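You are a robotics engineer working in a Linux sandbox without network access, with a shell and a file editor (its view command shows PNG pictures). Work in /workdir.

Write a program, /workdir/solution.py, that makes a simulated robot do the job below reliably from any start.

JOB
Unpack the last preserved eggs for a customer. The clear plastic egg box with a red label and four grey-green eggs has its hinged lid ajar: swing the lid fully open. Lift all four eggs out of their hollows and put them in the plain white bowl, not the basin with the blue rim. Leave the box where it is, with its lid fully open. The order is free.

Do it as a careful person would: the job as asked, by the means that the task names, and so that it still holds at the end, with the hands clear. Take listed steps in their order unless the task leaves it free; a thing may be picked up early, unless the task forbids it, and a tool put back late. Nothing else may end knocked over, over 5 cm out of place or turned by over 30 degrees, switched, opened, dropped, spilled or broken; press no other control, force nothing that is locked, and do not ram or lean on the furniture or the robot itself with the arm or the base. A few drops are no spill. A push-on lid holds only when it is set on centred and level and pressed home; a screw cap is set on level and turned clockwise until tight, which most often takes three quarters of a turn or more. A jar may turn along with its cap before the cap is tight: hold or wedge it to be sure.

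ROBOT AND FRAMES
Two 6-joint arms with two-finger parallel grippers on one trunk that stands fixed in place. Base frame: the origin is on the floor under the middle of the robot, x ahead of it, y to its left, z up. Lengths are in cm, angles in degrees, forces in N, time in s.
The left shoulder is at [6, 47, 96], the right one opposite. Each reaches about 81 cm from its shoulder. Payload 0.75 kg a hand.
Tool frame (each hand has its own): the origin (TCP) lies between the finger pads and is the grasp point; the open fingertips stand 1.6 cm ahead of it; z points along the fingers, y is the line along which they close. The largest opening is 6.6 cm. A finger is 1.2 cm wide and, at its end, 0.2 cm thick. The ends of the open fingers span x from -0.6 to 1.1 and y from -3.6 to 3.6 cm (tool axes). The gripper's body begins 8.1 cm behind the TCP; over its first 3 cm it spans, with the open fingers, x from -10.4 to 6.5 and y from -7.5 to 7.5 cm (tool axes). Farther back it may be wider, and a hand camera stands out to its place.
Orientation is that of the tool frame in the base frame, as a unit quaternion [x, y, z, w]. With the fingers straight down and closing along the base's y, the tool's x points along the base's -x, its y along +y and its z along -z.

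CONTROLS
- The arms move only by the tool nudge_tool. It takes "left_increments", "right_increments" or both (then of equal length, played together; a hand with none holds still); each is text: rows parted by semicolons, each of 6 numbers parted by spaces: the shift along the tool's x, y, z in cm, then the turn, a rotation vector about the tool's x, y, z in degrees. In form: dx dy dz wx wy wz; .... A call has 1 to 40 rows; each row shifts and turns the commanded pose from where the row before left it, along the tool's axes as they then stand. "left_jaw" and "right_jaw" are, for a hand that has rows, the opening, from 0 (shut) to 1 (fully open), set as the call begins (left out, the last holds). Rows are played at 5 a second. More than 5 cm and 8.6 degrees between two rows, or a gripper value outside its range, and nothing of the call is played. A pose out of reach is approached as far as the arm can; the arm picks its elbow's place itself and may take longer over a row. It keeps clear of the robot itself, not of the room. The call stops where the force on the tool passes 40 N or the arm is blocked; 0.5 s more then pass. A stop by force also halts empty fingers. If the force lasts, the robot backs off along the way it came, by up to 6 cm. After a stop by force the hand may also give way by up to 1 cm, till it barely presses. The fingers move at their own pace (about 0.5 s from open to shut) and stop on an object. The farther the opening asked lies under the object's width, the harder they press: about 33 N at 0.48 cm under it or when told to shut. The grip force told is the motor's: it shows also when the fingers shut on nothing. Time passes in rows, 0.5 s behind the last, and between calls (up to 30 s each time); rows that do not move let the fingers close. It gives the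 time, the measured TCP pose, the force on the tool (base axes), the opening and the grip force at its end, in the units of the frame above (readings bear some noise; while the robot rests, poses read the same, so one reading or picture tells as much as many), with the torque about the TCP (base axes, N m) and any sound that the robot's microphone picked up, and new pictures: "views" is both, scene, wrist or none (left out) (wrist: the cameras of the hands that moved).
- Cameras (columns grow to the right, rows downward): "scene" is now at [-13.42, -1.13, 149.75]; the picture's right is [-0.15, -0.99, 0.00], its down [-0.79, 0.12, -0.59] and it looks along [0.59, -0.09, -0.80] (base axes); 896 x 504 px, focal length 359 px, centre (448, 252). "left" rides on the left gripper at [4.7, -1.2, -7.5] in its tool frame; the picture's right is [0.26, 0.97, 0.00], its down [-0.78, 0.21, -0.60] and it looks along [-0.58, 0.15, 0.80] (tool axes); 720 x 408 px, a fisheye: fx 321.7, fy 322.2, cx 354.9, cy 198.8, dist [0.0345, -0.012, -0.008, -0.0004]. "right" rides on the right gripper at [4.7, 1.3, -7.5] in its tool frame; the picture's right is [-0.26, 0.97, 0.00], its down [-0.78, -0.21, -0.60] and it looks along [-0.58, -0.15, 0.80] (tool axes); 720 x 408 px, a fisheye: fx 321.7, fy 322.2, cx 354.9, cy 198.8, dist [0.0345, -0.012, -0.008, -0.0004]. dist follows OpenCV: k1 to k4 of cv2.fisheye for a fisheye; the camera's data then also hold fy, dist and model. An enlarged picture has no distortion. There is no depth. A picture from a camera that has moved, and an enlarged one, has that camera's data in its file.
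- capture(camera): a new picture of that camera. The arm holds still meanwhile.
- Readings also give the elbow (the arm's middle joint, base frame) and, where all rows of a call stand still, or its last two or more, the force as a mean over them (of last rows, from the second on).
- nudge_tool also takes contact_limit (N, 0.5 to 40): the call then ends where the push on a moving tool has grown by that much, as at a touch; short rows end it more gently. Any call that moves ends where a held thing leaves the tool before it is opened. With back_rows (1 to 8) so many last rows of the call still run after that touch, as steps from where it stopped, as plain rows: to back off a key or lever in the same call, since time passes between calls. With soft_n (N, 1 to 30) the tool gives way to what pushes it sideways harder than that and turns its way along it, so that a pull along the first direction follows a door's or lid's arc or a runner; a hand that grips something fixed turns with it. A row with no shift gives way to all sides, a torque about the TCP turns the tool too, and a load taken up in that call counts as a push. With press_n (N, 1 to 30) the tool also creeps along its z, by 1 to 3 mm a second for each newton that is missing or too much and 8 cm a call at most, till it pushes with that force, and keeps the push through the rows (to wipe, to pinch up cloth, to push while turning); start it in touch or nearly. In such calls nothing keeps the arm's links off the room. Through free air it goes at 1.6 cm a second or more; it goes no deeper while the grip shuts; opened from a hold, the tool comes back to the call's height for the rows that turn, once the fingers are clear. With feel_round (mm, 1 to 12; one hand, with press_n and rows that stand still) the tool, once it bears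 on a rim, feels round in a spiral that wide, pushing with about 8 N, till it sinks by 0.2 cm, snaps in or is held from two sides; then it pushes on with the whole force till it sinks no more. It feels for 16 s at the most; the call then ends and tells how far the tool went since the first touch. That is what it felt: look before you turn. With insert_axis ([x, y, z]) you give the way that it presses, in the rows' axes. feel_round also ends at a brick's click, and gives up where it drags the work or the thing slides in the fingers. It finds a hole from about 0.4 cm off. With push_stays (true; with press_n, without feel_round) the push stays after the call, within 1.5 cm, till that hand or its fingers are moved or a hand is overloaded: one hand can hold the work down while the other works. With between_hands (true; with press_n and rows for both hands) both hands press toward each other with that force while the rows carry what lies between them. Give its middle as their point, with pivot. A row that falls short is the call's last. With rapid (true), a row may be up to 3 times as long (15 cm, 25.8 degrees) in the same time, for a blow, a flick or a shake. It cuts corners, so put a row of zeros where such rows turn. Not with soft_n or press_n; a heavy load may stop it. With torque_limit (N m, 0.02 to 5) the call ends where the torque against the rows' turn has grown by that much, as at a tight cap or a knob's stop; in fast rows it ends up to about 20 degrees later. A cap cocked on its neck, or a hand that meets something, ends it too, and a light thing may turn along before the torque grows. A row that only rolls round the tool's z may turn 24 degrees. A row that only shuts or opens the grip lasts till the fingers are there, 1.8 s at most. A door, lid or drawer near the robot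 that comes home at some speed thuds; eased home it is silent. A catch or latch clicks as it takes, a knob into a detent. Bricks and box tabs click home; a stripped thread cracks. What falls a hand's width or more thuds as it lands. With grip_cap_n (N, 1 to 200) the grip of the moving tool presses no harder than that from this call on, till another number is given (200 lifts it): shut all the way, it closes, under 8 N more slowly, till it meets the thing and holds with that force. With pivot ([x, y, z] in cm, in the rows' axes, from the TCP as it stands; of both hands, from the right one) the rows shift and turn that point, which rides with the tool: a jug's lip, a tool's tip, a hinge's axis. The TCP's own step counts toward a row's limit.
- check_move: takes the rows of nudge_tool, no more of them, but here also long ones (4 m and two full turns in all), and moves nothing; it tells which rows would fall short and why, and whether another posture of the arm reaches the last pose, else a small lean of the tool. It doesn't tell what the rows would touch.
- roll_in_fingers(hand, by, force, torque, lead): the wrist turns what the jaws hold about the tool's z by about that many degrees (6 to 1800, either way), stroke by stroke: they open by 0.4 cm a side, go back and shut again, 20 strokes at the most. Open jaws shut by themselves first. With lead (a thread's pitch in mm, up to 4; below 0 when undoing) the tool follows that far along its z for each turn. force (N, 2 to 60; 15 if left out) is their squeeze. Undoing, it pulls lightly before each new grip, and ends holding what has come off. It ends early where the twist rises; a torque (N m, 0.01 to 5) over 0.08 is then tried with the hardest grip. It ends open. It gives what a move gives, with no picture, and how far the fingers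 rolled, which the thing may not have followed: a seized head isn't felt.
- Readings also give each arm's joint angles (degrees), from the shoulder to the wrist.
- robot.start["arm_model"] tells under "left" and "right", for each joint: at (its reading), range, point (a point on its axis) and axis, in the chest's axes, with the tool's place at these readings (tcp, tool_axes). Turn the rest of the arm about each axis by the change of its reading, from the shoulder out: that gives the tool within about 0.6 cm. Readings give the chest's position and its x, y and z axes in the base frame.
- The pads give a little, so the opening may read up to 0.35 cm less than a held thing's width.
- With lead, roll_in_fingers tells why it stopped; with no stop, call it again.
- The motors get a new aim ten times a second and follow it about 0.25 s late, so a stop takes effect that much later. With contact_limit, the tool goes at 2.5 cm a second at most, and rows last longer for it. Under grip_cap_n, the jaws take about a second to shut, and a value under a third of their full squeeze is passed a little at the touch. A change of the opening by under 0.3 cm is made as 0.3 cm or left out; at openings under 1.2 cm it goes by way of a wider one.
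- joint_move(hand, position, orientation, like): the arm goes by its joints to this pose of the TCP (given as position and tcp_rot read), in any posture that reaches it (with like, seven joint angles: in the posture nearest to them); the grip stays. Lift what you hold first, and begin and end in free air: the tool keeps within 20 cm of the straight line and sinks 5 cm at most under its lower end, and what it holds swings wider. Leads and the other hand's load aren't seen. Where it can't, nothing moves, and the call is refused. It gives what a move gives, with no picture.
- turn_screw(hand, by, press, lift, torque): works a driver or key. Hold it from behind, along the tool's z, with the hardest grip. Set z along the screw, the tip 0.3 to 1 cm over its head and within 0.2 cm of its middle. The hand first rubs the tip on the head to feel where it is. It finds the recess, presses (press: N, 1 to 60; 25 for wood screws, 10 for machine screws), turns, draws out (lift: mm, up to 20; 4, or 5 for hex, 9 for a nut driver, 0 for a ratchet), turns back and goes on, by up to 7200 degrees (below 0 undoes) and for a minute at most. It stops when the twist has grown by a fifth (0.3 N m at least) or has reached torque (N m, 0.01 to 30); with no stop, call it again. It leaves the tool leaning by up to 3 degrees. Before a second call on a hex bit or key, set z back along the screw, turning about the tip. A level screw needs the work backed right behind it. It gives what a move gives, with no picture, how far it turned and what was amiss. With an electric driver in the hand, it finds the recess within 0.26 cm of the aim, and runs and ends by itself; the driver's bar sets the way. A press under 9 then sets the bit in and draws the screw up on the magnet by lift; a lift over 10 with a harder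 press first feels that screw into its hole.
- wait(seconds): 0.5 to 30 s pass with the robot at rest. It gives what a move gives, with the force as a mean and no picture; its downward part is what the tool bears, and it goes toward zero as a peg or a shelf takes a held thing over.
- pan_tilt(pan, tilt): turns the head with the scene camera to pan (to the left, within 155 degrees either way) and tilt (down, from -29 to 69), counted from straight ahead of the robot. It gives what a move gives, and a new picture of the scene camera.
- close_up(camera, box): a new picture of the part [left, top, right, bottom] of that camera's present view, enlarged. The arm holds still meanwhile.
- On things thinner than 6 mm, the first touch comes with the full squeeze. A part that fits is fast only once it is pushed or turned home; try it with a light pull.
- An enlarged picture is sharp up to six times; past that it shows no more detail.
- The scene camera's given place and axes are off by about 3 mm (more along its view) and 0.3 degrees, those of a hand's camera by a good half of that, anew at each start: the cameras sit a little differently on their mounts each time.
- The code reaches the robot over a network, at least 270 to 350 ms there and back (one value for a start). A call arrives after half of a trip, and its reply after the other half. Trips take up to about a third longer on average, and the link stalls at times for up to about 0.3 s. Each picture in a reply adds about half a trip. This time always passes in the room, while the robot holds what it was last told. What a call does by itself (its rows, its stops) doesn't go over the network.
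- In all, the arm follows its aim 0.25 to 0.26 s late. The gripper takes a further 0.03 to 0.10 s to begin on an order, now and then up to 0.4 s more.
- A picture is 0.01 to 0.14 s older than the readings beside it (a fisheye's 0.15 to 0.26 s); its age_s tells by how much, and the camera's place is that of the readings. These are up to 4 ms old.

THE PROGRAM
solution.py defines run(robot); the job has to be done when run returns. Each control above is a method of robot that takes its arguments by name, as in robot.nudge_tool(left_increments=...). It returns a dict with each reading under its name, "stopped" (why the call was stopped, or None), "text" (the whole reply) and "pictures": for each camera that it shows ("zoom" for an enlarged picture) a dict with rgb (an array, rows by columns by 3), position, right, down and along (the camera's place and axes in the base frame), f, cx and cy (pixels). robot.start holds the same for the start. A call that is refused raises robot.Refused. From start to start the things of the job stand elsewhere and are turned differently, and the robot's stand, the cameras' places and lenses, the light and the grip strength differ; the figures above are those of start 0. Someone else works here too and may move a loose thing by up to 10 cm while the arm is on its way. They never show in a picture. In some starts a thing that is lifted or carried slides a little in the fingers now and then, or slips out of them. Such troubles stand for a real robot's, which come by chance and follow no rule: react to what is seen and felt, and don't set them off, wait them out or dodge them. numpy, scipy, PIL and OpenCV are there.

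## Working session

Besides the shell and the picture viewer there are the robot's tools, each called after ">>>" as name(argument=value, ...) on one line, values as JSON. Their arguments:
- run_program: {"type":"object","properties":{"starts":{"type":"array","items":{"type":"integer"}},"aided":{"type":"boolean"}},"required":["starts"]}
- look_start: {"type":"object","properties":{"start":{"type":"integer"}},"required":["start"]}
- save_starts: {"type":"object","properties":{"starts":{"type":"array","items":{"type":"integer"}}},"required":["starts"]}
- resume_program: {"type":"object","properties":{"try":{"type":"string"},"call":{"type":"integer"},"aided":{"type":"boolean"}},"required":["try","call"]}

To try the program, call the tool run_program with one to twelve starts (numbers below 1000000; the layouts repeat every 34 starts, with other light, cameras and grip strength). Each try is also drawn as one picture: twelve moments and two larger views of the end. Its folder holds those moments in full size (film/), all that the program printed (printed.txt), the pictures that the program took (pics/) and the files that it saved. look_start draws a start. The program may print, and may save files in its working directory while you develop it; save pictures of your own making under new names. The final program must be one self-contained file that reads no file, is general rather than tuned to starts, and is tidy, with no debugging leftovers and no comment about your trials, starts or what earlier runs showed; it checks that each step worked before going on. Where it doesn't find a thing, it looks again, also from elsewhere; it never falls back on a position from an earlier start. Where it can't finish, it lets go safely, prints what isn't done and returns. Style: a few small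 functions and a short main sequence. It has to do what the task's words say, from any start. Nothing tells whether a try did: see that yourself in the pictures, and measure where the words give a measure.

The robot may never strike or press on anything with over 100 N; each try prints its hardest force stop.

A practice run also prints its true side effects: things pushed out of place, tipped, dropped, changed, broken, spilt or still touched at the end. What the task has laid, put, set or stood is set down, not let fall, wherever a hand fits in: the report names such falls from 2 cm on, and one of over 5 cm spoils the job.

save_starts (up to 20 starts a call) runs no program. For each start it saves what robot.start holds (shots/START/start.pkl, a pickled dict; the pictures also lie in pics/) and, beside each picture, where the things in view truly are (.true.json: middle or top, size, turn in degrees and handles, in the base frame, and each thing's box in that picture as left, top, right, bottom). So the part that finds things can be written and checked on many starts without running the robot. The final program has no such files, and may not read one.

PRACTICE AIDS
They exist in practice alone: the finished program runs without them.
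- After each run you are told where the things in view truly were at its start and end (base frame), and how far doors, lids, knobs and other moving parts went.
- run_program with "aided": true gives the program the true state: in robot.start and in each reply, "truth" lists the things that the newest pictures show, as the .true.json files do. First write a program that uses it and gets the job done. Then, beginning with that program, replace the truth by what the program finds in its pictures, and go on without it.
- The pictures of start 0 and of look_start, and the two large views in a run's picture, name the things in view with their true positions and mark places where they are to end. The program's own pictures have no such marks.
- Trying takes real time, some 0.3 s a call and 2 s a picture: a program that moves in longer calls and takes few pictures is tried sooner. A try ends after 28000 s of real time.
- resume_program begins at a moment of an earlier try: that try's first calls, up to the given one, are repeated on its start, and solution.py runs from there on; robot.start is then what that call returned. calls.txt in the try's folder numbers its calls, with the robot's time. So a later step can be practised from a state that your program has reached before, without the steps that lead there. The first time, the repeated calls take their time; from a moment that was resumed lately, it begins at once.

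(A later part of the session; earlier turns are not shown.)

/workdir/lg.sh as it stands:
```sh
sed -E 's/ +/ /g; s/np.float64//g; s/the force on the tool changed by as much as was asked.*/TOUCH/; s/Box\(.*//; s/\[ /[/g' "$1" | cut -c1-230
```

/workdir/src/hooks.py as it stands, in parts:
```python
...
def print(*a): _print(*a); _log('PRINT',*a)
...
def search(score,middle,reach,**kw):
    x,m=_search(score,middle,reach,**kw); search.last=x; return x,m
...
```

>>> run_program(starts=[0,1,2,3,4,5,6,7], aided=true)

```text
start 0: the program ran to its end; ended at 408 s after 217 calls; force stops 0; side effects: none; picture: runs/009_start0/film.png
truly, at the start (base frame, cm): large egg box lid middle [44.8, 16.9, 92.2], turned to 23.6 degrees (shut 0.0, open 170.0); large preserved egg middle [40.6, 16.9, 87.5], turned -91.0 degrees; noodle bowl middle [44.5, -12.7, 89.2], turned 56.0 degrees; large preserved egg middle [40.7, 11.5, 87.5], turned 90.0 degrees; large preserved egg middle [40.7, 6.1, 87.5], turned -90.0 degrees; large preserved egg middle [46.4, 11.5, 87.5], turned 90.0 degrees; large egg box middle [43.5, 16.9, 86.4], turned -90.0 degrees; sweet rice cracker pack middle [43.6, 38.1, 89.2], turned -88.0 degrees; sweet rice cracker pack middle [43.4, 38.3, 86.7], turned -92.0 degrees; sweet rice cracker pack middle [52.4, 38.6, 88.4], turned -86.0 degrees; white tray middle [46.6, 43.5, 88.7], turned -89.0 degrees; sweet rice cracker pack middle [53.4, 38.6, 86.2], turned -89.0 degrees; one key middle [64.6, 16.4, 89.6], slid to -0.0 (shut 0.0, open 0.2); bottle cap middle [66.5, 37.4, 105.3], turned -78.0 degrees; two key middle [64.6, 14.1, 89.6], slid to -0.0 (shut 0.0, open 0.2); three key middle [64.6, 11.7, 89.6], slid to -0.0 (shut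 0.0, open 0.2)
truly, at the end (base frame, cm): large egg box lid middle [53.4, 17.2, 86.4], turned to 170.0 degrees (shut 0.0, open 170.0); large preserved egg middle [43.3, -15.1, 89.0], turned -104.0 degrees; noodle bowl middle [44.5, -12.7, 89.2], turned 56.0 degrees; large preserved egg middle [47.8, -13.6, 89.8], turned 15.0 degrees; large preserved egg middle [40.5, -11.4, 90.8], turned -141.0 degrees; large preserved egg middle [44.4, -10.7, 88.2], turned 7.0 degrees; sweet rice cracker pack middle [43.6, 38.1, 89.2], turned -88.0 degrees; sweet rice cracker pack middle [43.4, 38.3, 86.7], turned -92.0 degrees; white tray middle [46.6, 43.5, 88.7], turned -89.0 degrees; milk biscuit roll middle [42.6, 67.1, 92.5], turned -90.0 degrees; milk biscuit roll middle [42.8, 63.7, 87.9], turned -90.0 degrees; sweet rice cracker pack middle [52.4, 38.6, 88.4], turned -86.0 degrees; sweet rice cracker pack middle [41.9, 74.8, 95.1], turned -168.0 degrees; sweet rice cracker pack middle [53.4, 38.6, 86.2], turned -89.0 degrees; egg cake pack middle [41.2, 74.6, 92.3], turned -88.0 degrees; milk biscuit roll middle [42.2, 70.5, 87.9], turned -90.0 degrees
truly, parts that move: large egg box lid turns from 0 (shut) to 170 (open) degrees: 23.6 at the start, 23.6 to 170 on the way, 170 at the end; one key slides from 0 (shut) to 2 (open) mm: -0 at the start, -0 to -0 on the way, -0 at the end; two key slides from 0 (shut) to 2 (open) mm: -0 at the start, -0 to -0 on the way, -0 at the end; three key slides from 0 (shut) to 2 (open) mm: -0 at the start, -0 to -0 on the way, -0 at the end; cash drawer slides from 0 (shut) to 330 (open) mm: 0 at the start, 0 to 0 on the way, 0 at the end; four key slides from 0 (shut) to 2 (open) mm: -0 at the start, -0 to -0 on the way, -0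 at the end; five key slides from 0 (shut) to 2 (open) mm: -0 at the start, -0 to -0 on the way, -0 at the end; seven key slides from 0 (shut) to 2 (open) mm: -0 at the start, -0 to -0 on the way, -0 at the end
Setback: the fingers did not get round the egg
Setback: the fingers did not get round the egg
Done: 4 eggs in the bowl.

start 1: the program ran to its end; ended at 378 s after 207 calls; force stops 0; side effects: large preserved egg was let fall 4 cm into its place; picture: runs/009_start1/film.png
truly, at the start (base frame, cm): large egg box lid middle [44.8, 21.9, 92.2], turned to 23.6 degrees (shut 0.0, open 170.0); large preserved egg middle [40.6, 21.9, 87.5], turned -91.0 degrees; noodle bowl middle [44.2, -10.7, 89.2], turned 41.0 degrees; large preserved egg middle [40.7, 16.5, 87.5], turned 90.0 degrees; large preserved egg middle [40.7, 11.1, 87.5], turned -90.0 degrees; large preserved egg middle [46.4, 16.5, 87.5], turned 90.0 degrees; large egg box middle [43.5, 21.9, 86.4], turned -90.0 degrees; sweet rice cracker pack middle [43.6, 43.1, 89.2], turned -88.0 degrees; sweet rice cracker pack middle [43.4, 43.3, 86.7], turned -92.0 degrees; sweet rice cracker pack middle [52.4, 43.6, 88.4], turned -86.0 degrees; white tray middle [46.6, 48.5, 88.7], turned -89.0 degrees; sweet rice cracker pack middle [53.4, 43.6, 86.2], turned -89.0 degrees; one key middle [64.6, 21.4, 89.6], slid to -0.0 (shut 0.0, open 0.2); two key middle [64.6, 19.1, 89.6], slid to -0.0 (shut 0.0, open 0.2); three key middle [64.6, 16.7, 89.6], slid to -0.0 (shut 0.0, open 0.2); add key middle [64.6, 14.4, 89.6], slid to -0.0 (shut 0.0, open 0.2)
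truly, at the end (base frame, cm): large egg box lid middle [56.4, 21.7, 86.4], turned to 170.0 degrees (shut 0.0, open 170.0); large preserved egg middle [42.2, -12.6, 89.0], turned -149.0 degrees; noodle bowl middle [44.2, -10.7, 89.2], turned 42.0 degrees; large preserved egg middle [41.9, -7.9, 90.1], turned -41.0 degrees; large preserved egg middle [46.7, -13.7, 90.5], turned 135.0 degrees; large preserved egg middle [45.9, -9.7, 88.2], turned 26.0 degrees; sweet rice cracker pack middle [43.6, 43.1, 89.2], turned -88.0 degrees; sweet rice cracker pack middle [43.4, 43.3, 86.7], turned -92.0 degrees; white tray middle [46.6, 48.5, 88.7], turned -89.0 degrees; sweet rice cracker pack middle [52.4, 43.6, 88.4], turned -86.0 degrees; milk biscuit roll middle [42.6, 72.1, 92.5], turned -90.0 degrees; milk biscuit roll middle [42.8, 68.7, 87.9], turned -90.0 degrees; sweet rice cracker pack middle [53.4, 43.6, 86.2], turned -89.0 degrees; large egg box middle [43.3, 21.9, 86.8], turned -91.0 degrees; bottle cap middle [66.3, 49.1, 105.3], turned -112.0 degrees; bottle cap middle [66.5, 42.4, 105.3], turned -78.0 degrees
truly, parts that move: large egg box lid turns from 0 (shut) to 170 (open) degrees: 23.6 at the start, 23.6 to 170 on the way, 170 at the end; one key slides from 0 (shut) to 2 (open) mm: -0 at the start, -0 to -0 on the way, -0 at the end; two key slides from 0 (shut) to 2 (open) mm: -0 at the start, -0 to -0 on the way, -0 at the end; three key slides from 0 (shut) to 2 (open) mm: -0 at the start, -0 to -0 on the way, -0 at the end; add key slides from 0 (shut) to 2 (open) mm: -0 at the start, -0 to -0 on the way, -0 at the end; four key slides from 0 (shut) to 2 (open) mm: -0 at the start, -0 to -0 on the way, -0 at the end; five key slides from 0 (shut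) to 2 (open) mm: -0 at the start, -0 to -0 on the way, -0 at the end; seven key slides from 0 (shut) to 2 (open) mm: -0 at the start, -0 to -0 on the way, -0 at the end
Setback: the fingers did not get round the egg
Done: 4 eggs in the bowl.

start 2: the program ran to its end; ended at 364 s after 185 calls; force stops 0; side effects: none; picture: runs/009_start2/film.png
truly, at the start (base frame, cm): large egg box lid middle [44.8, 21.9, 92.2], turned to 23.6 degrees (shut 0.0, open 170.0); large preserved egg middle [40.6, 21.9, 87.5], turned -91.0 degrees; noodle bowl middle [43.7, -19.4, 89.2], turned -57.0 degrees; large preserved egg middle [40.7, 16.5, 87.5], turned 90.0 degrees; large preserved egg middle [40.7, 11.1, 87.5], turned -90.0 degrees; large preserved egg middle [46.4, 16.5, 87.5], turned 90.0 degrees; large egg box middle [43.5, 21.9, 86.4], turned -90.0 degrees; sweet rice cracker pack middle [43.6, 43.1, 89.2], turned -88.0 degrees; sweet rice cracker pack middle [43.4, 43.3, 86.7], turned -92.0 degrees; sweet rice cracker pack middle [52.4, 43.6, 88.4], turned -86.0 degrees; white tray middle [46.6, 48.5, 88.7], turned -89.0 degrees; two key middle [64.6, 19.1, 89.6], slid to -0.0 (shut 0.0, open 0.2); one key middle [64.6, 21.4, 89.6], slid to -0.0 (shut 0.0, open 0.2); three key middle [64.6, 16.7, 89.6], slid to -0.0 (shut 0.0, open 0.2); add key middle [64.6, 14.4, 89.6], slid to -0.0 (shut 0.0, open 0.2); reset key middle [64.6, 12.0, 89.6], slid to -0.0 (shut 0.0, open 0.2)
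truly, at the end (base frame, cm): large egg box lid middle [55.1, 21.7, 86.6], turned to 170.0 degrees (shut 0.0, open 170.0); large preserved egg middle [41.4, -21.9, 89.4], turned -148.0 degrees; noodle bowl middle [43.5, -19.9, 89.2], turned -59.0 degrees; large preserved egg middle [41.2, -17.4, 90.0], turned -28.0 degrees; large preserved egg middle [45.8, -23.1, 90.6], turned 175.0 degrees; large preserved egg middle [45.1, -19.2, 88.1], turned 132.0 degrees; sweet rice cracker pack middle [43.5, 43.3, 89.2], turned -88.0 degrees; sweet rice cracker pack middle [43.3, 43.6, 86.7], turned -92.0 degrees; white tray middle [46.6, 48.7, 88.7], turned -90.0 degrees; sweet rice cracker pack middle [52.4, 43.7, 88.4], turned -87.0 degrees; milk biscuit roll middle [42.6, 72.1, 92.5], turned -90.0 degrees; milk biscuit roll middle [42.8, 68.7, 87.9], turned -90.0 degrees; sweet rice cracker pack middle [53.4, 43.7, 86.2], turned -90.0 degrees; large egg box middle [42.1, 23.0, 86.6], turned -96.0 degrees; bottle cap middle [66.3, 49.1, 105.3], turned -112.0 degrees; bottle cap middle [66.5, 42.4, 105.3], turned -78.0 degrees
truly, parts that move: large egg box lid turns from 0 (shut) to 170 (open) degrees: 23.6 at the start, 23.6 to 170 on the way, 170 at the end; two key slides from 0 (shut) to 2 (open) mm: -0 at the start, -0 to -0 on the way, -0 at the end; one key slides from 0 (shut) to 2 (open) mm: -0 at the start, -0 to -0 on the way, -0 at the end; three key slides from 0 (shut) to 2 (open) mm: -0 at the start, -0 to -0 on the way, -0 at the end; add key slides from 0 (shut) to 2 (open) mm: -0 at the start, -0 to -0 on the way, -0 at the end; reset key slides from 0 (shut) to 2 (open) mm: -0 at the start, -0 to -0 on the way, -0 at the end; four key slides from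 0 (shut) to 2 (open) mm: -0 at the start, -0 to -0 on the way, -0 at the end; five key slides from 0 (shut) to 2 (open) mm: -0 at the start, -0 to -0 on the way, -0 at the end
Done: 4 eggs in the bowl.

start 3: the program ran to its end; ended at 517 s after 273 calls; force stops 0; side effects: none; picture: runs/009_start3/film.png
truly, at the start (base frame, cm): large egg box lid middle [44.8, 11.9, 92.2], turned to 23.6 degrees (shut 0.0, open 170.0); large preserved egg middle [40.6, 11.9, 87.5], turned -91.0 degrees; noodle bowl middle [46.7, -17.0, 89.2], turned 23.0 degrees; large preserved egg middle [40.7, 6.5, 87.5], turned 90.0 degrees; large preserved egg middle [40.7, 1.1, 87.5], turned -90.0 degrees; large preserved egg middle [46.4, 6.5, 87.5], turned 90.0 degrees; large egg box middle [43.5, 11.9, 86.4], turned -90.0 degrees; sweet rice cracker pack middle [43.6, 33.1, 89.2], turned -88.0 degrees; sweet rice cracker pack middle [43.4, 33.3, 86.7], turned -92.0 degrees; white tray middle [46.6, 38.5, 88.7], turned -89.0 degrees; sweet rice cracker pack middle [52.4, 33.6, 88.4], turned -86.0 degrees; sweet rice cracker pack middle [53.4, 33.6, 86.2], turned -89.0 degrees; one key middle [64.6, 11.4, 89.6], slid to -0.0 (shut 0.0, open 0.2); reset key middle [64.6, 2.0, 89.6], slid to -0.0 (shut 0.0, open 0.2); two key middle [64.6, 9.1, 89.6], slid to -0.0 (shut 0.0, open 0.2); three key middle [64.6, 6.7, 89.6], slid to -0.0 (shut 0.0, open 0.2)
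truly, at the end (base frame, cm): large egg box lid middle [56.1, 11.8, 86.4], turned to 170.0 degrees (shut 0.0, open 170.0); large preserved egg middle [43.7, -16.8, 89.2], turned 175.0 degrees; noodle bowl middle [46.4, -17.7, 89.2], turned 22.0 degrees; large preserved egg middle [47.1, -13.8, 90.4], turned 118.0 degrees; large preserved egg middle [45.4, -21.0, 89.9], turned -94.0 degrees; large preserved egg middle [48.3, -17.8, 88.1], turned 95.0 degrees; milk biscuit roll middle [42.6, 62.1, 92.5], turned -90.0 degrees; sweet rice cracker pack middle [43.6, 33.1, 89.2], turned -88.0 degrees; milk biscuit roll middle [42.8, 58.7, 87.9], turned -90.0 degrees; white tray middle [46.6, 38.5, 88.7], turned -89.0 degrees; sweet rice cracker pack middle [43.4, 33.3, 86.7], turned -92.0 degrees; sweet rice cracker pack middle [41.9, 69.8, 95.1], turned -168.0 degrees; egg cake pack middle [41.2, 69.6, 92.3], turned -88.0 degrees; milk biscuit roll middle [42.2, 65.5, 87.9], turned -90.0 degrees; sweet rice cracker pack middle [52.4, 33.6, 88.4], turned -86.0 degrees; sweet rice cracker pack middle [53.4, 33.6, 86.2], turned -89.0 degrees
truly, parts that move: large egg box lid turns from 0 (shut) to 170 (open) degrees: 23.6 at the start, 23.6 to 170 on the way, 170 at the end; one key slides from 0 (shut) to 2 (open) mm: -0 at the start, -0 to -0 on the way, -0 at the end; reset key slides from 0 (shut) to 2 (open) mm: -0 at the start, -0 to -0 on the way, -0 at the end; two key slides from 0 (shut) to 2 (open) mm: -0 at the start, -0 to -0 on the way, -0 at the end; three key slides from 0 (shut) to 2 (open) mm: -0 at the start, -0 to -0 on the way, -0 at the end; four key slides from 0 (shut) to 2 (open) mm: -0 at the start, -0 to -0 on the way, -0 at the end; five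 key slides from 0 (shut) to 2 (open) mm: -0 at the start, -0 to -0 on the way, -0 at the end; seven key slides from 0 (shut) to 2 (open) mm: -0 at the start, -0 to -0 on the way, -0 at the end
Setback: the fingers did not get round the egg
Setback: the fingers did not get round the egg
Setback: the left hand does not see the egg
Setback: the fingers did not get round the egg
Setback: the fingers did not get round the egg
Setback: the fingers did not get round the egg
Done: 4 eggs in the bowl.

start 4: the program ran to its end; ended at 381 s after 203 calls; force stops 0; side effects: none; picture: runs/009_start4/film.png
truly, at the start (base frame, cm): large egg box lid middle [49.8, 16.9, 92.2], turned to 23.6 degrees (shut 0.0, open 170.0); large preserved egg middle [45.6, 16.9, 87.5], turned -91.0 degrees; noodle bowl middle [48.5, -14.3, 89.2], turned -82.0 degrees; large preserved egg middle [45.7, 11.4, 87.5], turned 90.0 degrees; large preserved egg middle [45.7, 6.0, 87.5], turned -90.0 degrees; large preserved egg middle [51.4, 11.4, 87.5], turned 90.0 degrees; large egg box middle [48.5, 16.9, 86.4], turned -90.0 degrees; sweet rice cracker pack middle [48.6, 38.1, 89.2], turned -88.0 degrees; sweet rice cracker pack middle [48.4, 38.3, 86.7], turned -92.0 degrees; white tray middle [51.6, 43.5, 88.7], turned -89.0 degrees; sweet rice cracker pack middle [57.4, 38.6, 88.4], turned -86.0 degrees; sweet rice cracker pack middle [58.4, 38.6, 86.2], turned -89.0 degrees
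truly, at the end (base frame, cm): large egg box lid middle [60.2, 17.6, 86.4], turned to 170.0 degrees (shut 0.0, open 170.0); large preserved egg middle [45.7, -14.0, 89.0], turned 178.0 degrees; noodle bowl middle [48.3, -14.6, 89.2], turned -81.0 degrees; large preserved egg middle [47.5, -18.2, 90.1], turned 89.0 degrees; large preserved egg middle [49.0, -10.9, 90.4], turned -100.0 degrees; large preserved egg middle [50.2, -14.9, 88.2], turned 92.0 degrees; sweet rice cracker pack middle [48.6, 38.1, 89.2], turned -88.0 degrees; sweet rice cracker pack middle [48.4, 38.3, 86.7], turned -92.0 degrees; white tray middle [51.6, 43.5, 88.7], turned -89.0 degrees; milk biscuit roll middle [47.6, 67.1, 92.5], turned -90.0 degrees; milk biscuit roll middle [47.8, 63.7, 87.9], turned -90.0 degrees; sweet rice cracker pack middle [46.9, 74.7, 95.1], turned -168.0 degrees; sweet rice cracker pack middle [57.4, 38.6, 88.4], turned -86.0 degrees; egg cake pack middle [46.2, 74.6, 92.3], turned -88.0 degrees; milk biscuit roll middle [47.2, 70.5, 87.9], turned -90.0 degrees; sweet rice cracker pack middle [58.4, 38.6, 86.2], turned -89.0 degrees
truly, parts that move: large egg box lid turns from 0 (shut) to 170 (open) degrees: 23.6 at the start, 23.6 to 170 on the way, 170 at the end; one key slides from 0 (shut) to 2 (open) mm: -0 at the start, -0 to -0 on the way, -0 at the end; two key slides from 0 (shut) to 2 (open) mm: -0 at the start, -0 to -0 on the way, -0 at the end; three key slides from 0 (shut) to 2 (open) mm: -0 at the start, -0 to -0 on the way, -0 at the end; cash drawer slides from 0 (shut) to 330 (open) mm: 0 at the start, 0 to 0 on the way, 0 at the end; four key slides from 0 (shut) to 2 (open) mm: -0 at the start, -0 to -0 on the way, -0 at the end; five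 key slides from 0 (shut) to 2 (open) mm: -0 at the start, -0 to -0 on the way, -0 at the end; seven key slides from 0 (shut) to 2 (open) mm: -0 at the start, -0 to -0 on the way, -0 at the end
Setback: the fingers did not get round the egg
Done: 4 eggs in the bowl.

start 5: the program ran to its end; ended at 347 s after 185 calls; force stops 0; side effects: bowl tipped; large egg box egg on the floor; bowl was pushed out of place; picture: runs/009_start5/film.png
truly, at the start (base frame, cm): large egg box lid middle [49.8, 11.9, 92.2], turned to 23.6 degrees (shut 0.0, open 170.0); large preserved egg middle [45.6, 11.9, 87.5], turned -91.0 degrees; noodle bowl middle [54.7, -17.0, 89.2], turned 21.0 degrees; large preserved egg middle [45.7, 6.5, 87.5], turned 90.0 degrees; large preserved egg middle [45.7, 1.1, 87.5], turned -90.0 degrees; large preserved egg middle [51.4, 6.5, 87.5], turned 90.0 degrees; sweet rice cracker pack middle [48.6, 33.1, 89.2], turned -88.0 degrees; large egg box middle [48.5, 11.9, 86.4], turned -90.0 degrees; sweet rice cracker pack middle [48.4, 33.3, 86.7], turned -92.0 degrees; white tray middle [51.6, 38.5, 88.7], turned -89.0 degrees; sweet rice cracker pack middle [57.4, 33.6, 88.4], turned -86.0 degrees; sweet rice cracker pack middle [58.4, 33.6, 86.2], turned -89.0 degrees; bottle cap middle [71.5, 32.4, 105.3], turned -78.0 degrees
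truly, at the end (base frame, cm): large egg box lid middle [62.7, 12.4, 87.8], turned to 162.2 degrees (shut 0.0, open 170.0); large preserved egg middle [50.4, -15.4, 88.1], turned -166.0 degrees; noodle bowl middle [50.9, -15.5, 90.3], turned 53.0 degrees; large preserved egg middle [33.7, -19.9, 2.3], turned 76.0 degrees; large preserved egg middle [46.5, 1.5, 87.5], turned -90.0 degrees; large preserved egg middle [45.5, -15.1, 88.1], turned 61.0 degrees; milk biscuit roll middle [47.6, 62.1, 92.5], turned -90.0 degrees; sweet rice cracker pack middle [48.6, 33.1, 89.2], turned -88.0 degrees; milk biscuit roll middle [47.8, 58.7, 87.9], turned -90.0 degrees; white tray middle [51.6, 38.5, 88.7], turned -89.0 degrees; sweet rice cracker pack middle [46.9, 69.8, 95.1], turned -168.0 degrees; sweet rice cracker pack middle [48.4, 33.4, 86.7], turned -92.0 degrees; egg cake pack middle [46.2, 69.6, 92.3], turned -88.0 degrees; milk biscuit roll middle [47.2, 65.5, 87.9], turned -90.0 degrees; sweet rice cracker pack middle [57.4, 33.6, 88.4], turned -86.0 degrees; milk biscuit roll middle [47.2, 73.2, 87.9], turned -89.0 degrees
truly, parts that move: large egg box lid turns from 0 (shut) to 170 (open) degrees: 23.6 at the start, 23.6 to 166.1 on the way, 162.2 at the end; one key slides from 0 (shut) to 2 (open) mm: -0 at the start, -0 to -0 on the way, -0 at the end; two key slides from 0 (shut) to 2 (open) mm: -0 at the start, -0 to -0 on the way, -0 at the end; three key slides from 0 (shut) to 2 (open) mm: -0 at the start, -0 to -0 on the way, -0 at the end; four key slides from 0 (shut) to 2 (open) mm: -0 at the start, -0 to -0 on the way, -0 at the end; five key slides from 0 (shut) to 2 (open) mm: -0 at the start, -0 to -0 on the way, -0 at the end; seven key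 slides from 0 (shut) to 2 (open) mm: -0 at the start, -0 to -0 on the way, -0 at the end; eight key slides from 0 (shut) to 2 (open) mm: -0 at the start, -0 to -0 on the way, -0 at the end
Setback: the fingers did not get round the egg
Setback: the box or the bowl is not to be seen
Setback: the box or the bowl is not to be seen
Setback: the box or the bowl is not to be seen
Setback: the box or the bowl is not to be seen
Setback: the box or the bowl is not to be seen
Setback: the box or the bowl is not to be seen

start 6: the program ran to its end; ended at 417 s after 221 calls; force stops 0; side effects: none; picture: runs/009_start6/film.png
truly, at the start (base frame, cm): large egg box lid middle [49.8, 11.9, 92.2], turned to 23.6 degrees (shut 0.0, open 170.0); large preserved egg middle [45.6, 11.9, 87.5], turned -91.0 degrees; noodle bowl middle [48.4, -23.1, 89.2], turned -86.0 degrees; large preserved egg middle [45.7, 6.4, 87.5], turned 90.0 degrees; large preserved egg middle [45.7, 1.0, 87.5], turned -90.0 degrees; large preserved egg middle [51.4, 6.4, 87.5], turned 90.0 degrees; large egg box middle [48.5, 11.9, 86.4], turned -90.0 degrees; sweet rice cracker pack middle [48.6, 33.1, 89.2], turned -88.0 degrees; sweet rice cracker pack middle [48.4, 33.3, 86.7], turned -92.0 degrees; white tray middle [51.6, 38.5, 88.7], turned -89.0 degrees; sweet rice cracker pack middle [57.4, 33.6, 88.4], turned -86.0 degrees; sweet rice cracker pack middle [58.4, 33.6, 86.2], turned -89.0 degrees; bottle cap middle [71.5, 32.4, 105.3], turned -78.0 degrees
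truly, at the end (base frame, cm): large egg box lid middle [61.6, 12.3, 86.4], turned to 170.0 degrees (shut 0.0, open 170.0); large preserved egg middle [45.8, -24.0, 89.1], turned -156.0 degrees; noodle bowl middle [48.4, -23.1, 89.2], turned -86.0 degrees; large preserved egg middle [49.7, -26.5, 90.1], turned -64.0 degrees; large preserved egg middle [46.7, -19.7, 90.6], turned 133.0 degrees; large preserved egg middle [50.0, -22.1, 88.1], turned -62.0 degrees; milk biscuit roll middle [47.6, 62.1, 92.5], turned -90.0 degrees; sweet rice cracker pack middle [48.6, 33.1, 89.2], turned -88.0 degrees; milk biscuit roll middle [47.8, 58.7, 87.9], turned -90.0 degrees; sweet rice cracker pack middle [46.9, 69.7, 95.1], turned -168.0 degrees; white tray middle [51.6, 38.5, 88.7], turned -89.0 degrees; sweet rice cracker pack middle [48.4, 33.3, 86.7], turned -92.0 degrees; egg cake pack middle [46.2, 69.6, 92.3], turned -88.0 degrees; milk biscuit roll middle [47.2, 65.5, 87.9], turned -90.0 degrees; sweet rice cracker pack middle [57.4, 33.6, 88.4], turned -86.0 degrees; milk biscuit roll middle [47.2, 73.2, 87.9], turned -89.0 degrees
truly, parts that move: large egg box lid turns from 0 (shut) to 170 (open) degrees: 23.6 at the start, 23.6 to 170 on the way, 170 at the end; one key slides from 0 (shut) to 2 (open) mm: -0 at the start, -0 to -0 on the way, -0 at the end; two key slides from 0 (shut) to 2 (open) mm: -0 at the start, -0 to -0 on the way, -0 at the end; three key slides from 0 (shut) to 2 (open) mm: -0 at the start, -0 to -0 on the way, -0 at the end; four key slides from 0 (shut) to 2 (open) mm: -0 at the start, -0 to -0 on the way, -0 at the end; five key slides from 0 (shut) to 2 (open) mm: -0 at the start, -0 to -0 on the way, -0 at the end; seven key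 slides from 0 (shut) to 2 (open) mm: -0 at the start, -0 to -0 on the way, -0 at the end; eight key slides from 0 (shut) to 2 (open) mm: -0 at the start, -0 to -0 on the way, -0 at the end
Setback: the fingers did not get round the egg
Done: 4 eggs in the bowl.

start 7: the program ran to its end; ended at 458 s after 260 calls; force stops 0; side effects: none; picture: runs/009_start7/film.png
truly, at the start (base frame, cm): large egg box lid middle [49.8, 21.9, 92.2], turned to 23.6 degrees (shut 0.0, open 170.0); large preserved egg middle [45.6, 21.9, 87.5], turned -91.0 degrees; noodle bowl middle [51.4, -8.9, 89.2], turned -164.0 degrees; large preserved egg middle [45.7, 16.4, 87.5], turned 90.0 degrees; large preserved egg middle [45.7, 11.0, 87.5], turned -90.0 degrees; large preserved egg middle [51.4, 16.4, 87.5], turned 90.0 degrees; large egg box middle [48.5, 21.9, 86.4], turned -90.0 degrees; sweet rice cracker pack middle [48.6, 43.1, 89.2], turned -88.0 degrees; sweet rice cracker pack middle [48.4, 43.3, 86.7], turned -92.0 degrees; white tray middle [51.6, 48.5, 88.7], turned -89.0 degrees; sweet rice cracker pack middle [57.4, 43.6, 88.4], turned -86.0 degrees; sweet rice cracker pack middle [58.4, 43.6, 86.2], turned -89.0 degrees; bottle cap middle [71.5, 42.4, 105.3], turned -78.0 degrees; one key middle [69.7, 21.4, 89.6], slid to -0.0 (shut 0.0, open 0.2); two key middle [69.7, 19.0, 89.6], slid to -0.0 (shut 0.0, open 0.2); three key middle [69.7, 16.7, 89.6], slid to -0.0 (shut 0.0, open 0.2)
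truly, at the end (base frame, cm): large egg box lid middle [61.9, 23.0, 87.6], turned to 164.6 degrees (shut 0.0, open 170.0); large preserved egg middle [48.6, -9.1, 89.3], turned 178.0 degrees; noodle bowl middle [51.4, -8.9, 89.2], turned -164.0 degrees; large preserved egg middle [51.4, -5.4, 90.1], turned 93.0 degrees; large preserved egg middle [46.0, 11.8, 87.5], turned -90.0 degrees; large preserved egg middle [53.3, -9.2, 88.2], turned -12.0 degrees; large egg box middle [48.7, 22.9, 86.4], turned -90.0 degrees; reset key middle [69.7, 12.0, 89.6], slid to -0.0 (shut 0.0, open 0.2); add key middle [69.7, 14.3, 89.6], slid to -0.0 (shut 0.0, open 0.2); three key middle [69.7, 16.7, 89.6], slid to -0.0 (shut 0.0, open 0.2); two key middle [69.7, 19.0, 89.6], slid to -0.0 (shut 0.0, open 0.2); one key middle [69.7, 21.4, 89.6], slid to -0.0 (shut 0.0, open 0.2); tare key middle [71.6, 12.0, 90.4], slid to -0.0 (shut 0.0, open 0.2); clear key middle [71.6, 14.3, 90.4], slid to -0.0 (shut 0.0, open 0.2); six key middle [71.6, 16.7, 90.4], slid to -0.0 (shut 0.0, open 0.2); five key middle [71.6, 19.0, 90.4], slid to -0.0 (shut 0.0, open 0.2)
truly, parts that move: large egg box lid turns from 0 (shut) to 170 (open) degrees: 23.6 at the start, 23.6 to 165.3 on the way, 164.6 at the end; one key slides from 0 (shut) to 2 (open) mm: -0 at the start, -0 to -0 on the way, -0 at the end; two key slides from 0 (shut) to 2 (open) mm: -0 at the start, -0 to -0 on the way, -0 at the end; three key slides from 0 (shut) to 2 (open) mm: -0 at the start, -0 to -0 on the way, -0 at the end; four key slides from 0 (shut) to 2 (open) mm: -0 at the start, -0 to -0 on the way, -0 at the end; five key slides from 0 (shut) to 2 (open) mm: -0 at the start, -0 to -0 on the way, -0 at the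 end; seven key slides from 0 (shut) to 2 (open) mm: -0 at the start, -0 to -0 on the way, -0 at the end; eight key slides from 0 (shut) to 2 (open) mm: -0 at the start, -0 to -0 on the way, -0 at the end
Setback: the fingers did not get round the egg
Setback: the fingers did not get round the egg
Setback: the fingers did not get round the egg
Setback: the fingers did not get round the egg
Setback: the fingers did not get round the egg
Setback: the fingers did not get round the egg
Setback: the fingers did not get round the egg
```

```bash
cd /workdir; cat > picks.py <<'E'
import sys,re
for d in sys.argv[1:]:
    L=open(d+'/log.txt').read().split('\n'); print('==',d)
    on=False; out=''
    for l in L:
        l=re.sub(r'\s+',' ',l).replace('[ ','[').replace(' ]',']').strip()
        if l.startswith('pick'): on=True; out=re.sub(r'Box.*','',l)[5:]
        elif on and l.startswith('#'):
            m=re.search(r'F (\[.*?\]) w (\S+) \S+ ?(.*)',l); f=m.group(1)
            out+=' F'+f.strip('[]').split()[2]+('T' if 'asked' in l else '')
        elif on and l.startswith('in tool'): out+='('+','.join('%.1f'%float(x) for x in l.split('[')[1].strip(']').split())+')'
        elif on and (l.startswith('-> pick') or l.startswith('PRINT')): print(out,'OK' if l[0]=='-' else 'FAIL'); on=False
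E
python picks.py runs/009_start?
```

```text
== runs/009_start0
left [46.62 11.56 87.4]  F7(-0.3,0.9,9.5) F5(0.1,-0.1,4.7) F3(0.2,-0.3,2.6) F1(0.2,-0.2,1.4) F1(0.3,-0.3,0.8) F4 F-9(0.3,-0.1,1.3) OK
left [40.33 17. 87.4]  F6(-0.9,0.9,9.4) F6(0.4,-0.3,4.6) F6(0.6,-0.5,2.7) F8(0.3,-0.2,1.8) F4T(0.4,-0.2,1.8) F2T(0.4,-0.2,1.8) FAIL
left [40.56 17.09 87.4]  F6(-0.6,0.8,9.6) F6(0.3,-0.0,4.7) F7(0.4,-0.2,2.8) F7(0.3,-0.2,1.7) F5(0.4,-0.3,0.5) F4 F-9(0.5,0.0,1.2) OK
left [39.38 12.32 87.4]  F6(-1.1,0.9,9.8) F6(0.5,-0.1,4.4) F6(0.5,-0.2,2.9) F9(0.3,-0.0,1.8) F3T(0.3,-0.0,1.7) F2T(0.3,-0.0,1.9) FAIL
left [40.02 11.93 87.4]  F7(-0.7,1.0,9.6) F4(0.4,-0.3,4.8) F6(0.5,-0.2,2.7) F6(0.3,-0.1,1.6) F6(0.3,-0.2,0.7) F6 F-10(0.3,-0.1,0.4) OK
left [37.57 5.76 87.4]  F6(-1.1,0.8,9.1) F6(0.3,-0.4,4.4) F5(0.4,-0.4,2.7) F5(0.0,-0.1,1.8) F0T(0.0,-0.1,1.5) F-2T(0.1,-0.1,1.5) F1 F-9(0.1,-0.2,1.4) OK
== runs/009_start1
left [47.08 16.66 87.4]  F6(0.1,-0.7,9.0) F7(0.5,0.1,4.5) F5(0.3,0.1,2.8) F6(0.3,-0.1,1.6) F0T(0.3,-0.1,0.7) F1 F-9(0.3,-0.3,0.8) OK
left [41.35 22.3 87.4]  F6(0.1,-1.3,8.6) F5(0.3,-0.3,4.8) F6(0.3,-0.2,2.8) F6(0.3,-0.2,1.7) F1T(0.2,-0.3,1.6) F-2T(0.5,-0.1,1.3) F0 F-9(0.5,-0.3,1.3) OK
left [41.11 16.62 87.4]  F6(0.3,-0.7,9.3) F6(0.5,-0.1,4.6) F6(0.2,-0.3,2.8) F6(0.1,-0.4,1.6) F3T(0.1,-0.4,1.6) F0T(0.1,-0.4,1.5) F1 F-8(0.1,-0.3,1.6) OK
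left [41.23 11.07 87.4]  F7(0.1,-0.7,9.3) F6(0.5,-0.3,4.5) F5(0.0,-0.3,3.0) F8(0.0,-0.3,1.8) F4T(0.0,-0.3,1.8) F0T(0.1,-0.3,1.9) FAIL
left [41.08 11.29 87.4]  F7(0.3,-0.8,9.2) F5(0.2,-0.1,4.6) F5(0.2,-0.0,3.0) F8(0.2,-0.2,1.8) F2T(0.2,-0.2,1.8) F-1T(0.3,-0.1,1.6) F0 F-9(0.3,-0.3,1.4) OK
== runs/009_start2
left [46.89 16.18 87.4]  F6(0.1,1.0,9.2) F6(0.2,0.0,4.5) F6(0.2,-0.2,2.8) F7(0.2,-0.2,1.7) F0T(0.2,-0.2,1.6) F0T(0.4,-0.1,1.6) F1 F-9(0.3,-0.2,1.7) OK
left [41.36 21.71 87.4]  F6(0.3,0.5,8.8) F5(-0.0,-0.2,4.8) F6(0.0,-0.3,2.7) F3(0.0,-0.4,1.3) F3(0.1,-0.4,0.7) F6 F-8(0.2,-0.2,0.8) OK
left [40.45 16.45 87.4]  F6(-0.0,0.8,9.1) F6(0.0,-0.2,4.4) F5(0.2,-0.4,2.8) F5(0.1,-0.3,1.4) F0T(0.1,-0.4,0.6) F0 F-5(0.1,-0.2,0.5) OK
left [39.58 11.48 87.4]  F6(0.3,1.1,9.2) F7(-0.0,-0.2,4.5) F6(0.2,-0.4,2.7) F2(0.0,-0.3,1.3) F6(0.1,-0.2,1.0) F2 F-10(0.1,-0.2,0.9) OK
== runs/009_start3
left [47.49 6.43 87.4]  F7(-0.7,-0.1,9.6) F-2(-0.1,-0.2,3.9) F0(0.1,-0.0,2.9) F2(0.3,0.1,1.8) F-3T(0.3,0.1,1.8) F-3T(0.3,0.1,1.8) FAIL
left [47.54 6.44 87.4]  F6(-0.2,-0.3,9.8) F-2(-0.0,-0.0,4.3) F0(0.1,0.1,2.6) F1(0.3,0.1,1.8) F-1T(0.4,0.1,1.7) F-2T(0.4,0.1,1.7) FAIL
left [47.49 6.45 87.4]  F7(-0.7,-0.3,9.8) F-1(0.1,-0.0,4.1) F2(0.3,0.1,2.9) F6(0.4,0.2,2.1) F-4T(0.4,0.3,1.4) F-4T(0.3,0.3,1.4) F0 F-9(0.4,0.1,1.4) OK
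left [68.24 25.14 87.4]  F15 FAIL
left [41.83 12.17 87.4]  F7(-0.4,-0.0,10.2) F7(0.3,0.2,4.7) F6(0.3,0.0,2.7) F10(0.3,-0.0,1.8) F1T(0.3,-0.0,1.9) F2T(0.4,0.1,1.9) FAIL
left [41.97 12.06 87.4]  F7(-0.5,0.1,9.8) F6(0.3,0.2,4.6) F6(0.3,0.1,2.7) F7(0.4,0.0,1.6) F8(0.4,-0.1,0.6) F9 F-10(0.5,0.1,0.7) OK
left [39.86 6.81 87.4]  F6(-0.6,-0.2,9.8) F0(-0.1,-0.0,4.1) F0(0.1,0.0,2.9) F1(0.5,0.0,1.5) F4(0.7,0.2,0.9) F2 F-11(0.7,0.1,0.9) OK
left [39.81 1.68 87.4]  F7(-0.4,-0.1,9.8) F0(-0.2,-0.0,4.5) F0(0.2,0.2,2.8) F5(0.5,0.1,1.9) F0T(0.3,0.1,1.9) F0T(0.5,0.1,1.8) FAIL
left [39.98 1.45 87.4]  F7(-0.6,-0.3,10.0) F3(-0.1,0.0,4.4) F0(0.1,0.2,2.9) F3(0.2,0.2,2.1) F-2T(0.2,0.2,2.1) F0T(0.2,0.2,2.1) FAIL
left [40.11 1.34 87.4]  F6(-0.5,-0.2,10.2) F1(-0.0,0.1,4.1) F0(0.1,0.1,2.9) F4(0.2,0.0,1.8) F-3T(0.3,0.1,1.5) F-2T(0.3,0.1,1.5) F4 F-9(0.2,0.1,1.6) OK
== runs/009_start4
left [51.75 11.7 87.4]  F6(-0.5,-0.9,8.8) F-1(0.2,-0.3,4.3) F-1(0.3,-0.0,2.9) F3(0.6,0.2,1.9) F-3T(0.6,0.1,2.0) F-2T(0.5,0.3,2.2) FAIL
left [51.71 11.75 87.4]  F6(-0.6,-0.9,9.6) F-2(0.4,-0.3,4.1) F-1(0.5,0.0,2.9) F6(0.7,0.2,1.9) F-4T(0.3,0.2,0.8) F0 F-10(0.4,-0.0,0.8) OK
left [45.94 17.32 87.4]  F6(-0.7,-1.3,8.7) F-1(-0.1,-0.4,4.4) F0(0.5,-0.1,2.6) F6(0.8,0.2,2.0) F-2T(0.4,0.1,1.4) F4(0.6,0.2,1.5) F4 F-10(0.6,-0.0,1.5) OK
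left [45.54 11.88 87.4]  F5(-0.4,-1.3,8.6) F-1(0.2,-0.3,4.2) F-1(0.3,-0.1,2.9) F5(0.6,0.2,1.8) F7(0.5,0.1,0.9) F3 F-9(0.5,-0.1,0.9) OK
left [45.23 6.96 87.4]  F6(-0.4,-1.5,8.7) F-1(0.3,-0.3,4.0) F1(0.4,-0.1,2.9) F5(0.6,0.1,1.9) F-1T(0.5,0.1,1.1) F-2T(0.5,0.1,1.1) F0 F-9(0.5,-0.0,1.1) OK
== runs/009_start5
left [52.52 6.49 87.4]  F3(-1.0,-1.0,8.3) F-4(0.1,0.1,4.3) F0(0.4,0.1,2.8) F2(0.5,0.1,1.6) F-4T(0.3,-0.1,1.5) F-2T(0.6,0.1,1.9) FAIL
left [52.51 6.48 87.4]  F8(-0.7,-0.7,8.9) F-2(-0.1,-0.3,4.0) F-4(0.4,0.2,2.9) F5(0.5,0.2,1.8) F-1T(0.5,0.2,1.0) F0T(0.5,0.2,1.0) F1 F-6(0.5,0.0,1.1) OK
left [47.23 11.97 87.4]  F8(-0.6,-1.5,8.2) F2(0.1,0.2,4.3) F6(0.4,0.4,3.2) F7(0.5,0.2,1.6) F0T(0.4,-0.0,1.1) F0T(0.4,0.0,1.2) F-1 F-10(0.4,-0.0,1.2) OK
left [46.31 6.72 87.4]  F7(-0.7,-1.4,8.3) F-1(0.0,-0.3,4.2) F-2(0.3,0.0,2.7) F4(0.5,0.3,1.8) F-5T(0.3,0.2,1.6) F-4T(0.5,0.2,1.4) F0 F-8(0.3,-0.0,1.8) OK
== runs/009_start6
left [53.08 6.46 87.4]  F-3(-0.2,-0.3,8.4) F-1(0.2,-0.1,4.7) F0(0.2,0.0,2.9) F3(0.5,0.1,1.9) F0T(0.6,0.5,1.0) F0 F-1(0.6,0.3,1.1) OK
left [47.43 12.11 87.4]  F7(0.2,0.0,9.0) F5(0.2,0.2,4.4) F7(0.2,0.3,2.8) F8(0.2,0.4,1.6) F-1T(0.2,0.4,1.6) F4(0.4,0.5,1.3) F5 F-9(0.6,0.2,1.3) OK
left [46.82 6.74 87.4]  F7(0.4,0.0,9.3) F6(0.3,0.3,4.7) F5(0.1,0.4,2.5) F5(0.1,0.4,1.6) F-3T(0.1,0.4,1.1) F-2T(0.1,0.4,1.1) F0 F-10(0.1,0.3,1.3) OK
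left [46.78 1.65 87.4]  F5(-0.1,-0.5,8.5) F-1(0.0,0.0,4.4) F-2(0.2,0.5,2.8) F6(0.3,0.7,2.2) F-4T(0.2,0.3,1.7) F-2T(0.3,0.4,1.8) FAIL
left [46.47 1.88 87.4]  F7(0.4,0.5,10.0) F6(0.0,0.3,4.2) F-1(-0.3,0.1,2.4) F-2(0.5,0.3,1.5) F-2T(0.5,0.4,1.5) F-3T(0.6,0.4,1.6) F0 F-5(0.6,0.3,1.4) OK
== runs/009_start7
left [53.91 16.51 87.4]  F7(-0.0,-1.2,8.5) F-1(-0.0,0.1,4.2) F0(0.2,0.1,2.8) F5(0.6,0.2,2.0) F0T(0.6,0.3,1.0) F0 F-10(0.7,0.1,1.0) OK
left [48.03 22.28 87.4]  F7(-0.5,-0.8,8.8) F3(0.2,0.1,4.5) F6(0.8,0.2,2.8) F6(0.2,0.2,1.8) F-4T(0.3,0.4,1.2) F-2T(0.4,0.4,1.2) F1 F-9(0.4,0.1,1.3) OK
left [47.18 16.89 87.4]  F6(-0.1,-0.9,9.0) F3(0.0,0.3,4.8) F6(0.5,0.4,2.9) F6(0.3,0.2,1.7) F8(0.4,0.2,0.9) F1 F-11(0.4,0.1,0.5) OK
left [46.62 12.57 87.4]  F7(-0.1,-1.3,8.9) F-3(0.1,0.3,4.5) F5(0.3,0.5,3.0) F12(0.3,0.3,1.9) F1T(0.3,0.4,1.9) F-1T(0.4,0.4,1.9) FAIL
left [46.62 12.32 87.4]  F6(-0.1,-0.9,9.6) F0(-0.1,0.2,4.3) F1(0.2,0.4,2.8) F6(0.7,0.4,1.9) F-3T(0.7,0.4,1.9) F-3T(0.6,0.4,2.1) FAIL
left [46.59 12.3 87.4]  F6(0.2,-0.8,9.5) F3(0.2,0.4,4.7) F6(0.4,0.5,2.7) F10(0.3,0.4,2.0) F1T(0.3,0.3,1.8) F-1T(0.3,0.4,1.9) FAIL
left [46.64 12.24 87.4]  F6(-0.1,-0.9,9.7) F0(-0.1,0.3,4.2) F0(0.2,0.3,2.7) F7(0.6,0.4,1.9) F-2T(0.7,0.4,1.9) F-4T(0.6,0.3,2.0) FAIL
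left [46.75 12.21 87.4]  F6(0.3,-0.7,9.7) F6(0.3,0.4,4.7) F6(0.2,0.3,2.6) F9(0.2,0.2,2.0) F2T(0.3,0.2,1.8) F-1T(0.3,0.3,2.0) FAIL
left [46.6 12.04 87.4]  F6(-0.1,-0.9,9.8) F2(0.1,0.3,4.2) F6(0.4,0.5,3.1) F11(0.5,0.4,1.8) F0T(0.5,0.4,1.7) F-1T(0.5,0.4,1.9) FAIL
left [46.61 11.8 87.4]  F7(0.0,-0.9,9.7) F0(-0.1,0.3,4.3) F1(0.2,0.5,2.6) F7(0.6,0.4,2.0) F-3T(0.6,0.4,2.0) F-4T(0.8,0.3,1.9) FAIL
```

```bash
cd /workdir && bash lg.sh runs/009_start5/log.txt | grep -A22 "^lay_in_bowl" | grep -v "egg #\|box #" | cut -c1-200
```

```text
lay_in_bowl right [0.32 0.17 0.48] [54.03 -16.7 93.5 ]
 spot [-1.75 0. -5.35]
 #59 111s r [52.41 -16.58 100.5 ] F [2 3 -8] w 4.63 10.1 
 bowl #60 [54.91 -16.59 94.1 ] 0.45
 #61 113s r [53.31 -16.54 96.92] F [25 17 4] w 4.63 9.9 
 bowl #62 [54.87 -16.54 94.09] 0.37
 #63 116s r [53.32 -16.84 93.33] F [19 12 2] w 4.63 9.7 
 #64 119s r [53.43 -16.9 91.55] F [9 5 4] w 4.63 9.8 
 #65 122s r [53.57 -16.82 89.86] F [3 1 -1] w 4.63 9.4 stopped in row 14 (right hand): TOUCH
 #66 124s r [53.55 -16.84 89.76] F [13 8 2] w 5.81 0.1 
 #67 127s r [53.47 -16.83 99.49] F [-7 -4 -8] w 5.81 0.1 
 -> lay_in_bowl [54.87 -16.54 94.09]
eggs_in_bowl right [54.87 -16.54 94.09]
 #68 128s r [49.98 -16.53 103.75] F [-2 -2 -10] w 6.61 0.2 
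 bowl #69 [54.81 -16.55 94.3 ] 0.57
 laid #69 [[-2.0, -0.5, -5.2]] [1.42 0. ]
 #70 132s r [26.92 -43.14 112.11] F [10 4 8] w 6.61 0.1 
 TRUTH lid [(134.3, [57.0, 11.6])] box [] bowl [([54.7, -17.0, 89.2], 0)] eggs [[47.6, 12.7, 87.5], [47.1, 7.4, 87.5], [46.5, 1.9, 87.5], [52.7, -17.5, 88.2]]
 bowl #71 [54.03 -16.7 93.5 ] 0.96
--
lay_in_bowl right [0.28 0.24 0.48] [54.03 -16.74 93.5 ]
 spot [3. 0. -3.98]
 #111 209s r [57.25 -16.8 100.2 ] F [-3 0 -10] w 4.7 9.4 
 bowl #112 [54.92 -16.58 93.89] 0.31
 #113 212s r [58.11 -16.81 96.59] F [26 17 3] w 4.7 9.1 
 bowl #114 [54.78 -16.5 93.88] 0.26
 #115 214s r [57.83 -16.98 93.82] F [25 15 2] w 4.7 9.7 
 #116 216s r [57.97 -16.91 92.62] F [16 9 5] w 4.7 9.9 
 #117 219s r [57.96 -16.91 92.14] F [-11 -6 -4] w 4.7 9.8 stopped in row 8 (right hand): TOUCH
 #118 220s r [57.97 -16.9 92.15] F [2 1 1] w 5.89 0.1 
 #119 223s r [57.75 -16.93 102.62] F [-16 -9 -10] w 5.89 0.1 
 -> lay_in_bowl [54.78 -16.5 93.88]
eggs_in_bowl right [54.78 -16.5 93.88]
 #120 224s r [50.17 -16.31 104.02] F [23 16 8] w 6.59 0.1 
 bowl #121 [54.81 -16.56 94.26] 0.57
 laid #121 [[2.2, 0.9, -4.8], [-2.1, -0.3, -5.2]] [1.35 1.14 0. ]
 #122 229s r [26.85 -43.03 112.03] F [11 3 7] w 6.59 0.1 
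 TRUTH lid [(160.5, [56.4, 12.0])] box [] bowl [([54.7, -17.0, 89.2], 0)] eggs [[57.0, -16.2, 89.0], [46.9, 6.8, 87.5], [46.8, 1.4, 87.5], [52.6, -17.4, 88.3]]
 bowl #123 [54.03 -16.7 93.5 ] 0.95
--
lay_in_bowl right [0.47 0.16 0.61] [54.03 -16.7 93.5 ]
 spot [0.97 -3.62 -3.01]
 #156 286s r [52.05 -6.01 99.11] F [14 6 3] w 4.63 9.8 
 bowl #157 [52.14 -16.03 91.37] 0.21
 #158 289s r [51.73 -5.04 99.4 ] F [-3 -2 2] w 4.63 9.8 
 bowl #159 [54.64 -15.38 89.27] 0.25
 #160 294s r [38.43 -8.25 87.74] F [15 9 -2] w 4.57 9.4 
 #161 296s r [37.81 -8.95 87.75] F [-10 -7 0] w 4.57 10.7 stopped in row 6 (right hand): TOUCH
 #162 298s r [37.85 -8.99 87.77] F [-3 -2 0] w 4.57 10.1 stopped in row 2 (right hand): TOUCH
 #163 299s r [37.78 -8.81 87.92] F [3 0 4] w 5.71 0.1 
 #164 302s r [37.81 -8.87 97.4 ] F [-2 -1 -9] w 5.78 0.0 
 -> lay_in_bowl [54.64 -15.38 89.27]
eggs_in_bowl right [54.64 -15.38 89.27]
 #165 305s r [49.57 -15.44 100.56] F [-23 -16 -11] w 6.57 0.0 
 bowl #166 [59.64 -16.25 88.58] 0.40
 laid #166 [] [0.]
 #167 309s r [27.15 -42.82 112.09] F [10 3 8] w 6.57 0.1 
 TRUTH lid [(162.2, [55.9, 12.4])] box [] bowl [([50.9, -15.5, 90.3], 50)] eggs [[50.4, -15.4, 88.1], [33.7, -19.9, 2.3], [46.5, 1.5, 87.5], [45.5, -15.1, 88.1]]
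 bowl #168 [44.38 -14.28 93.5 ] 0.58
 TRUTH lid [(162.2, [55.9, 12.4])] box [] bowl [([50.9, -15.5, 90.3], 50)] eggs [[50.4, -15.4, 88.1], [33.7, -19.9, 2.3], [46.5, 1.5, 87.5], [45.5, -15.1, 88.1]]
 bowl #169 [44.5 -14.27 93.5 ] 0.57
```

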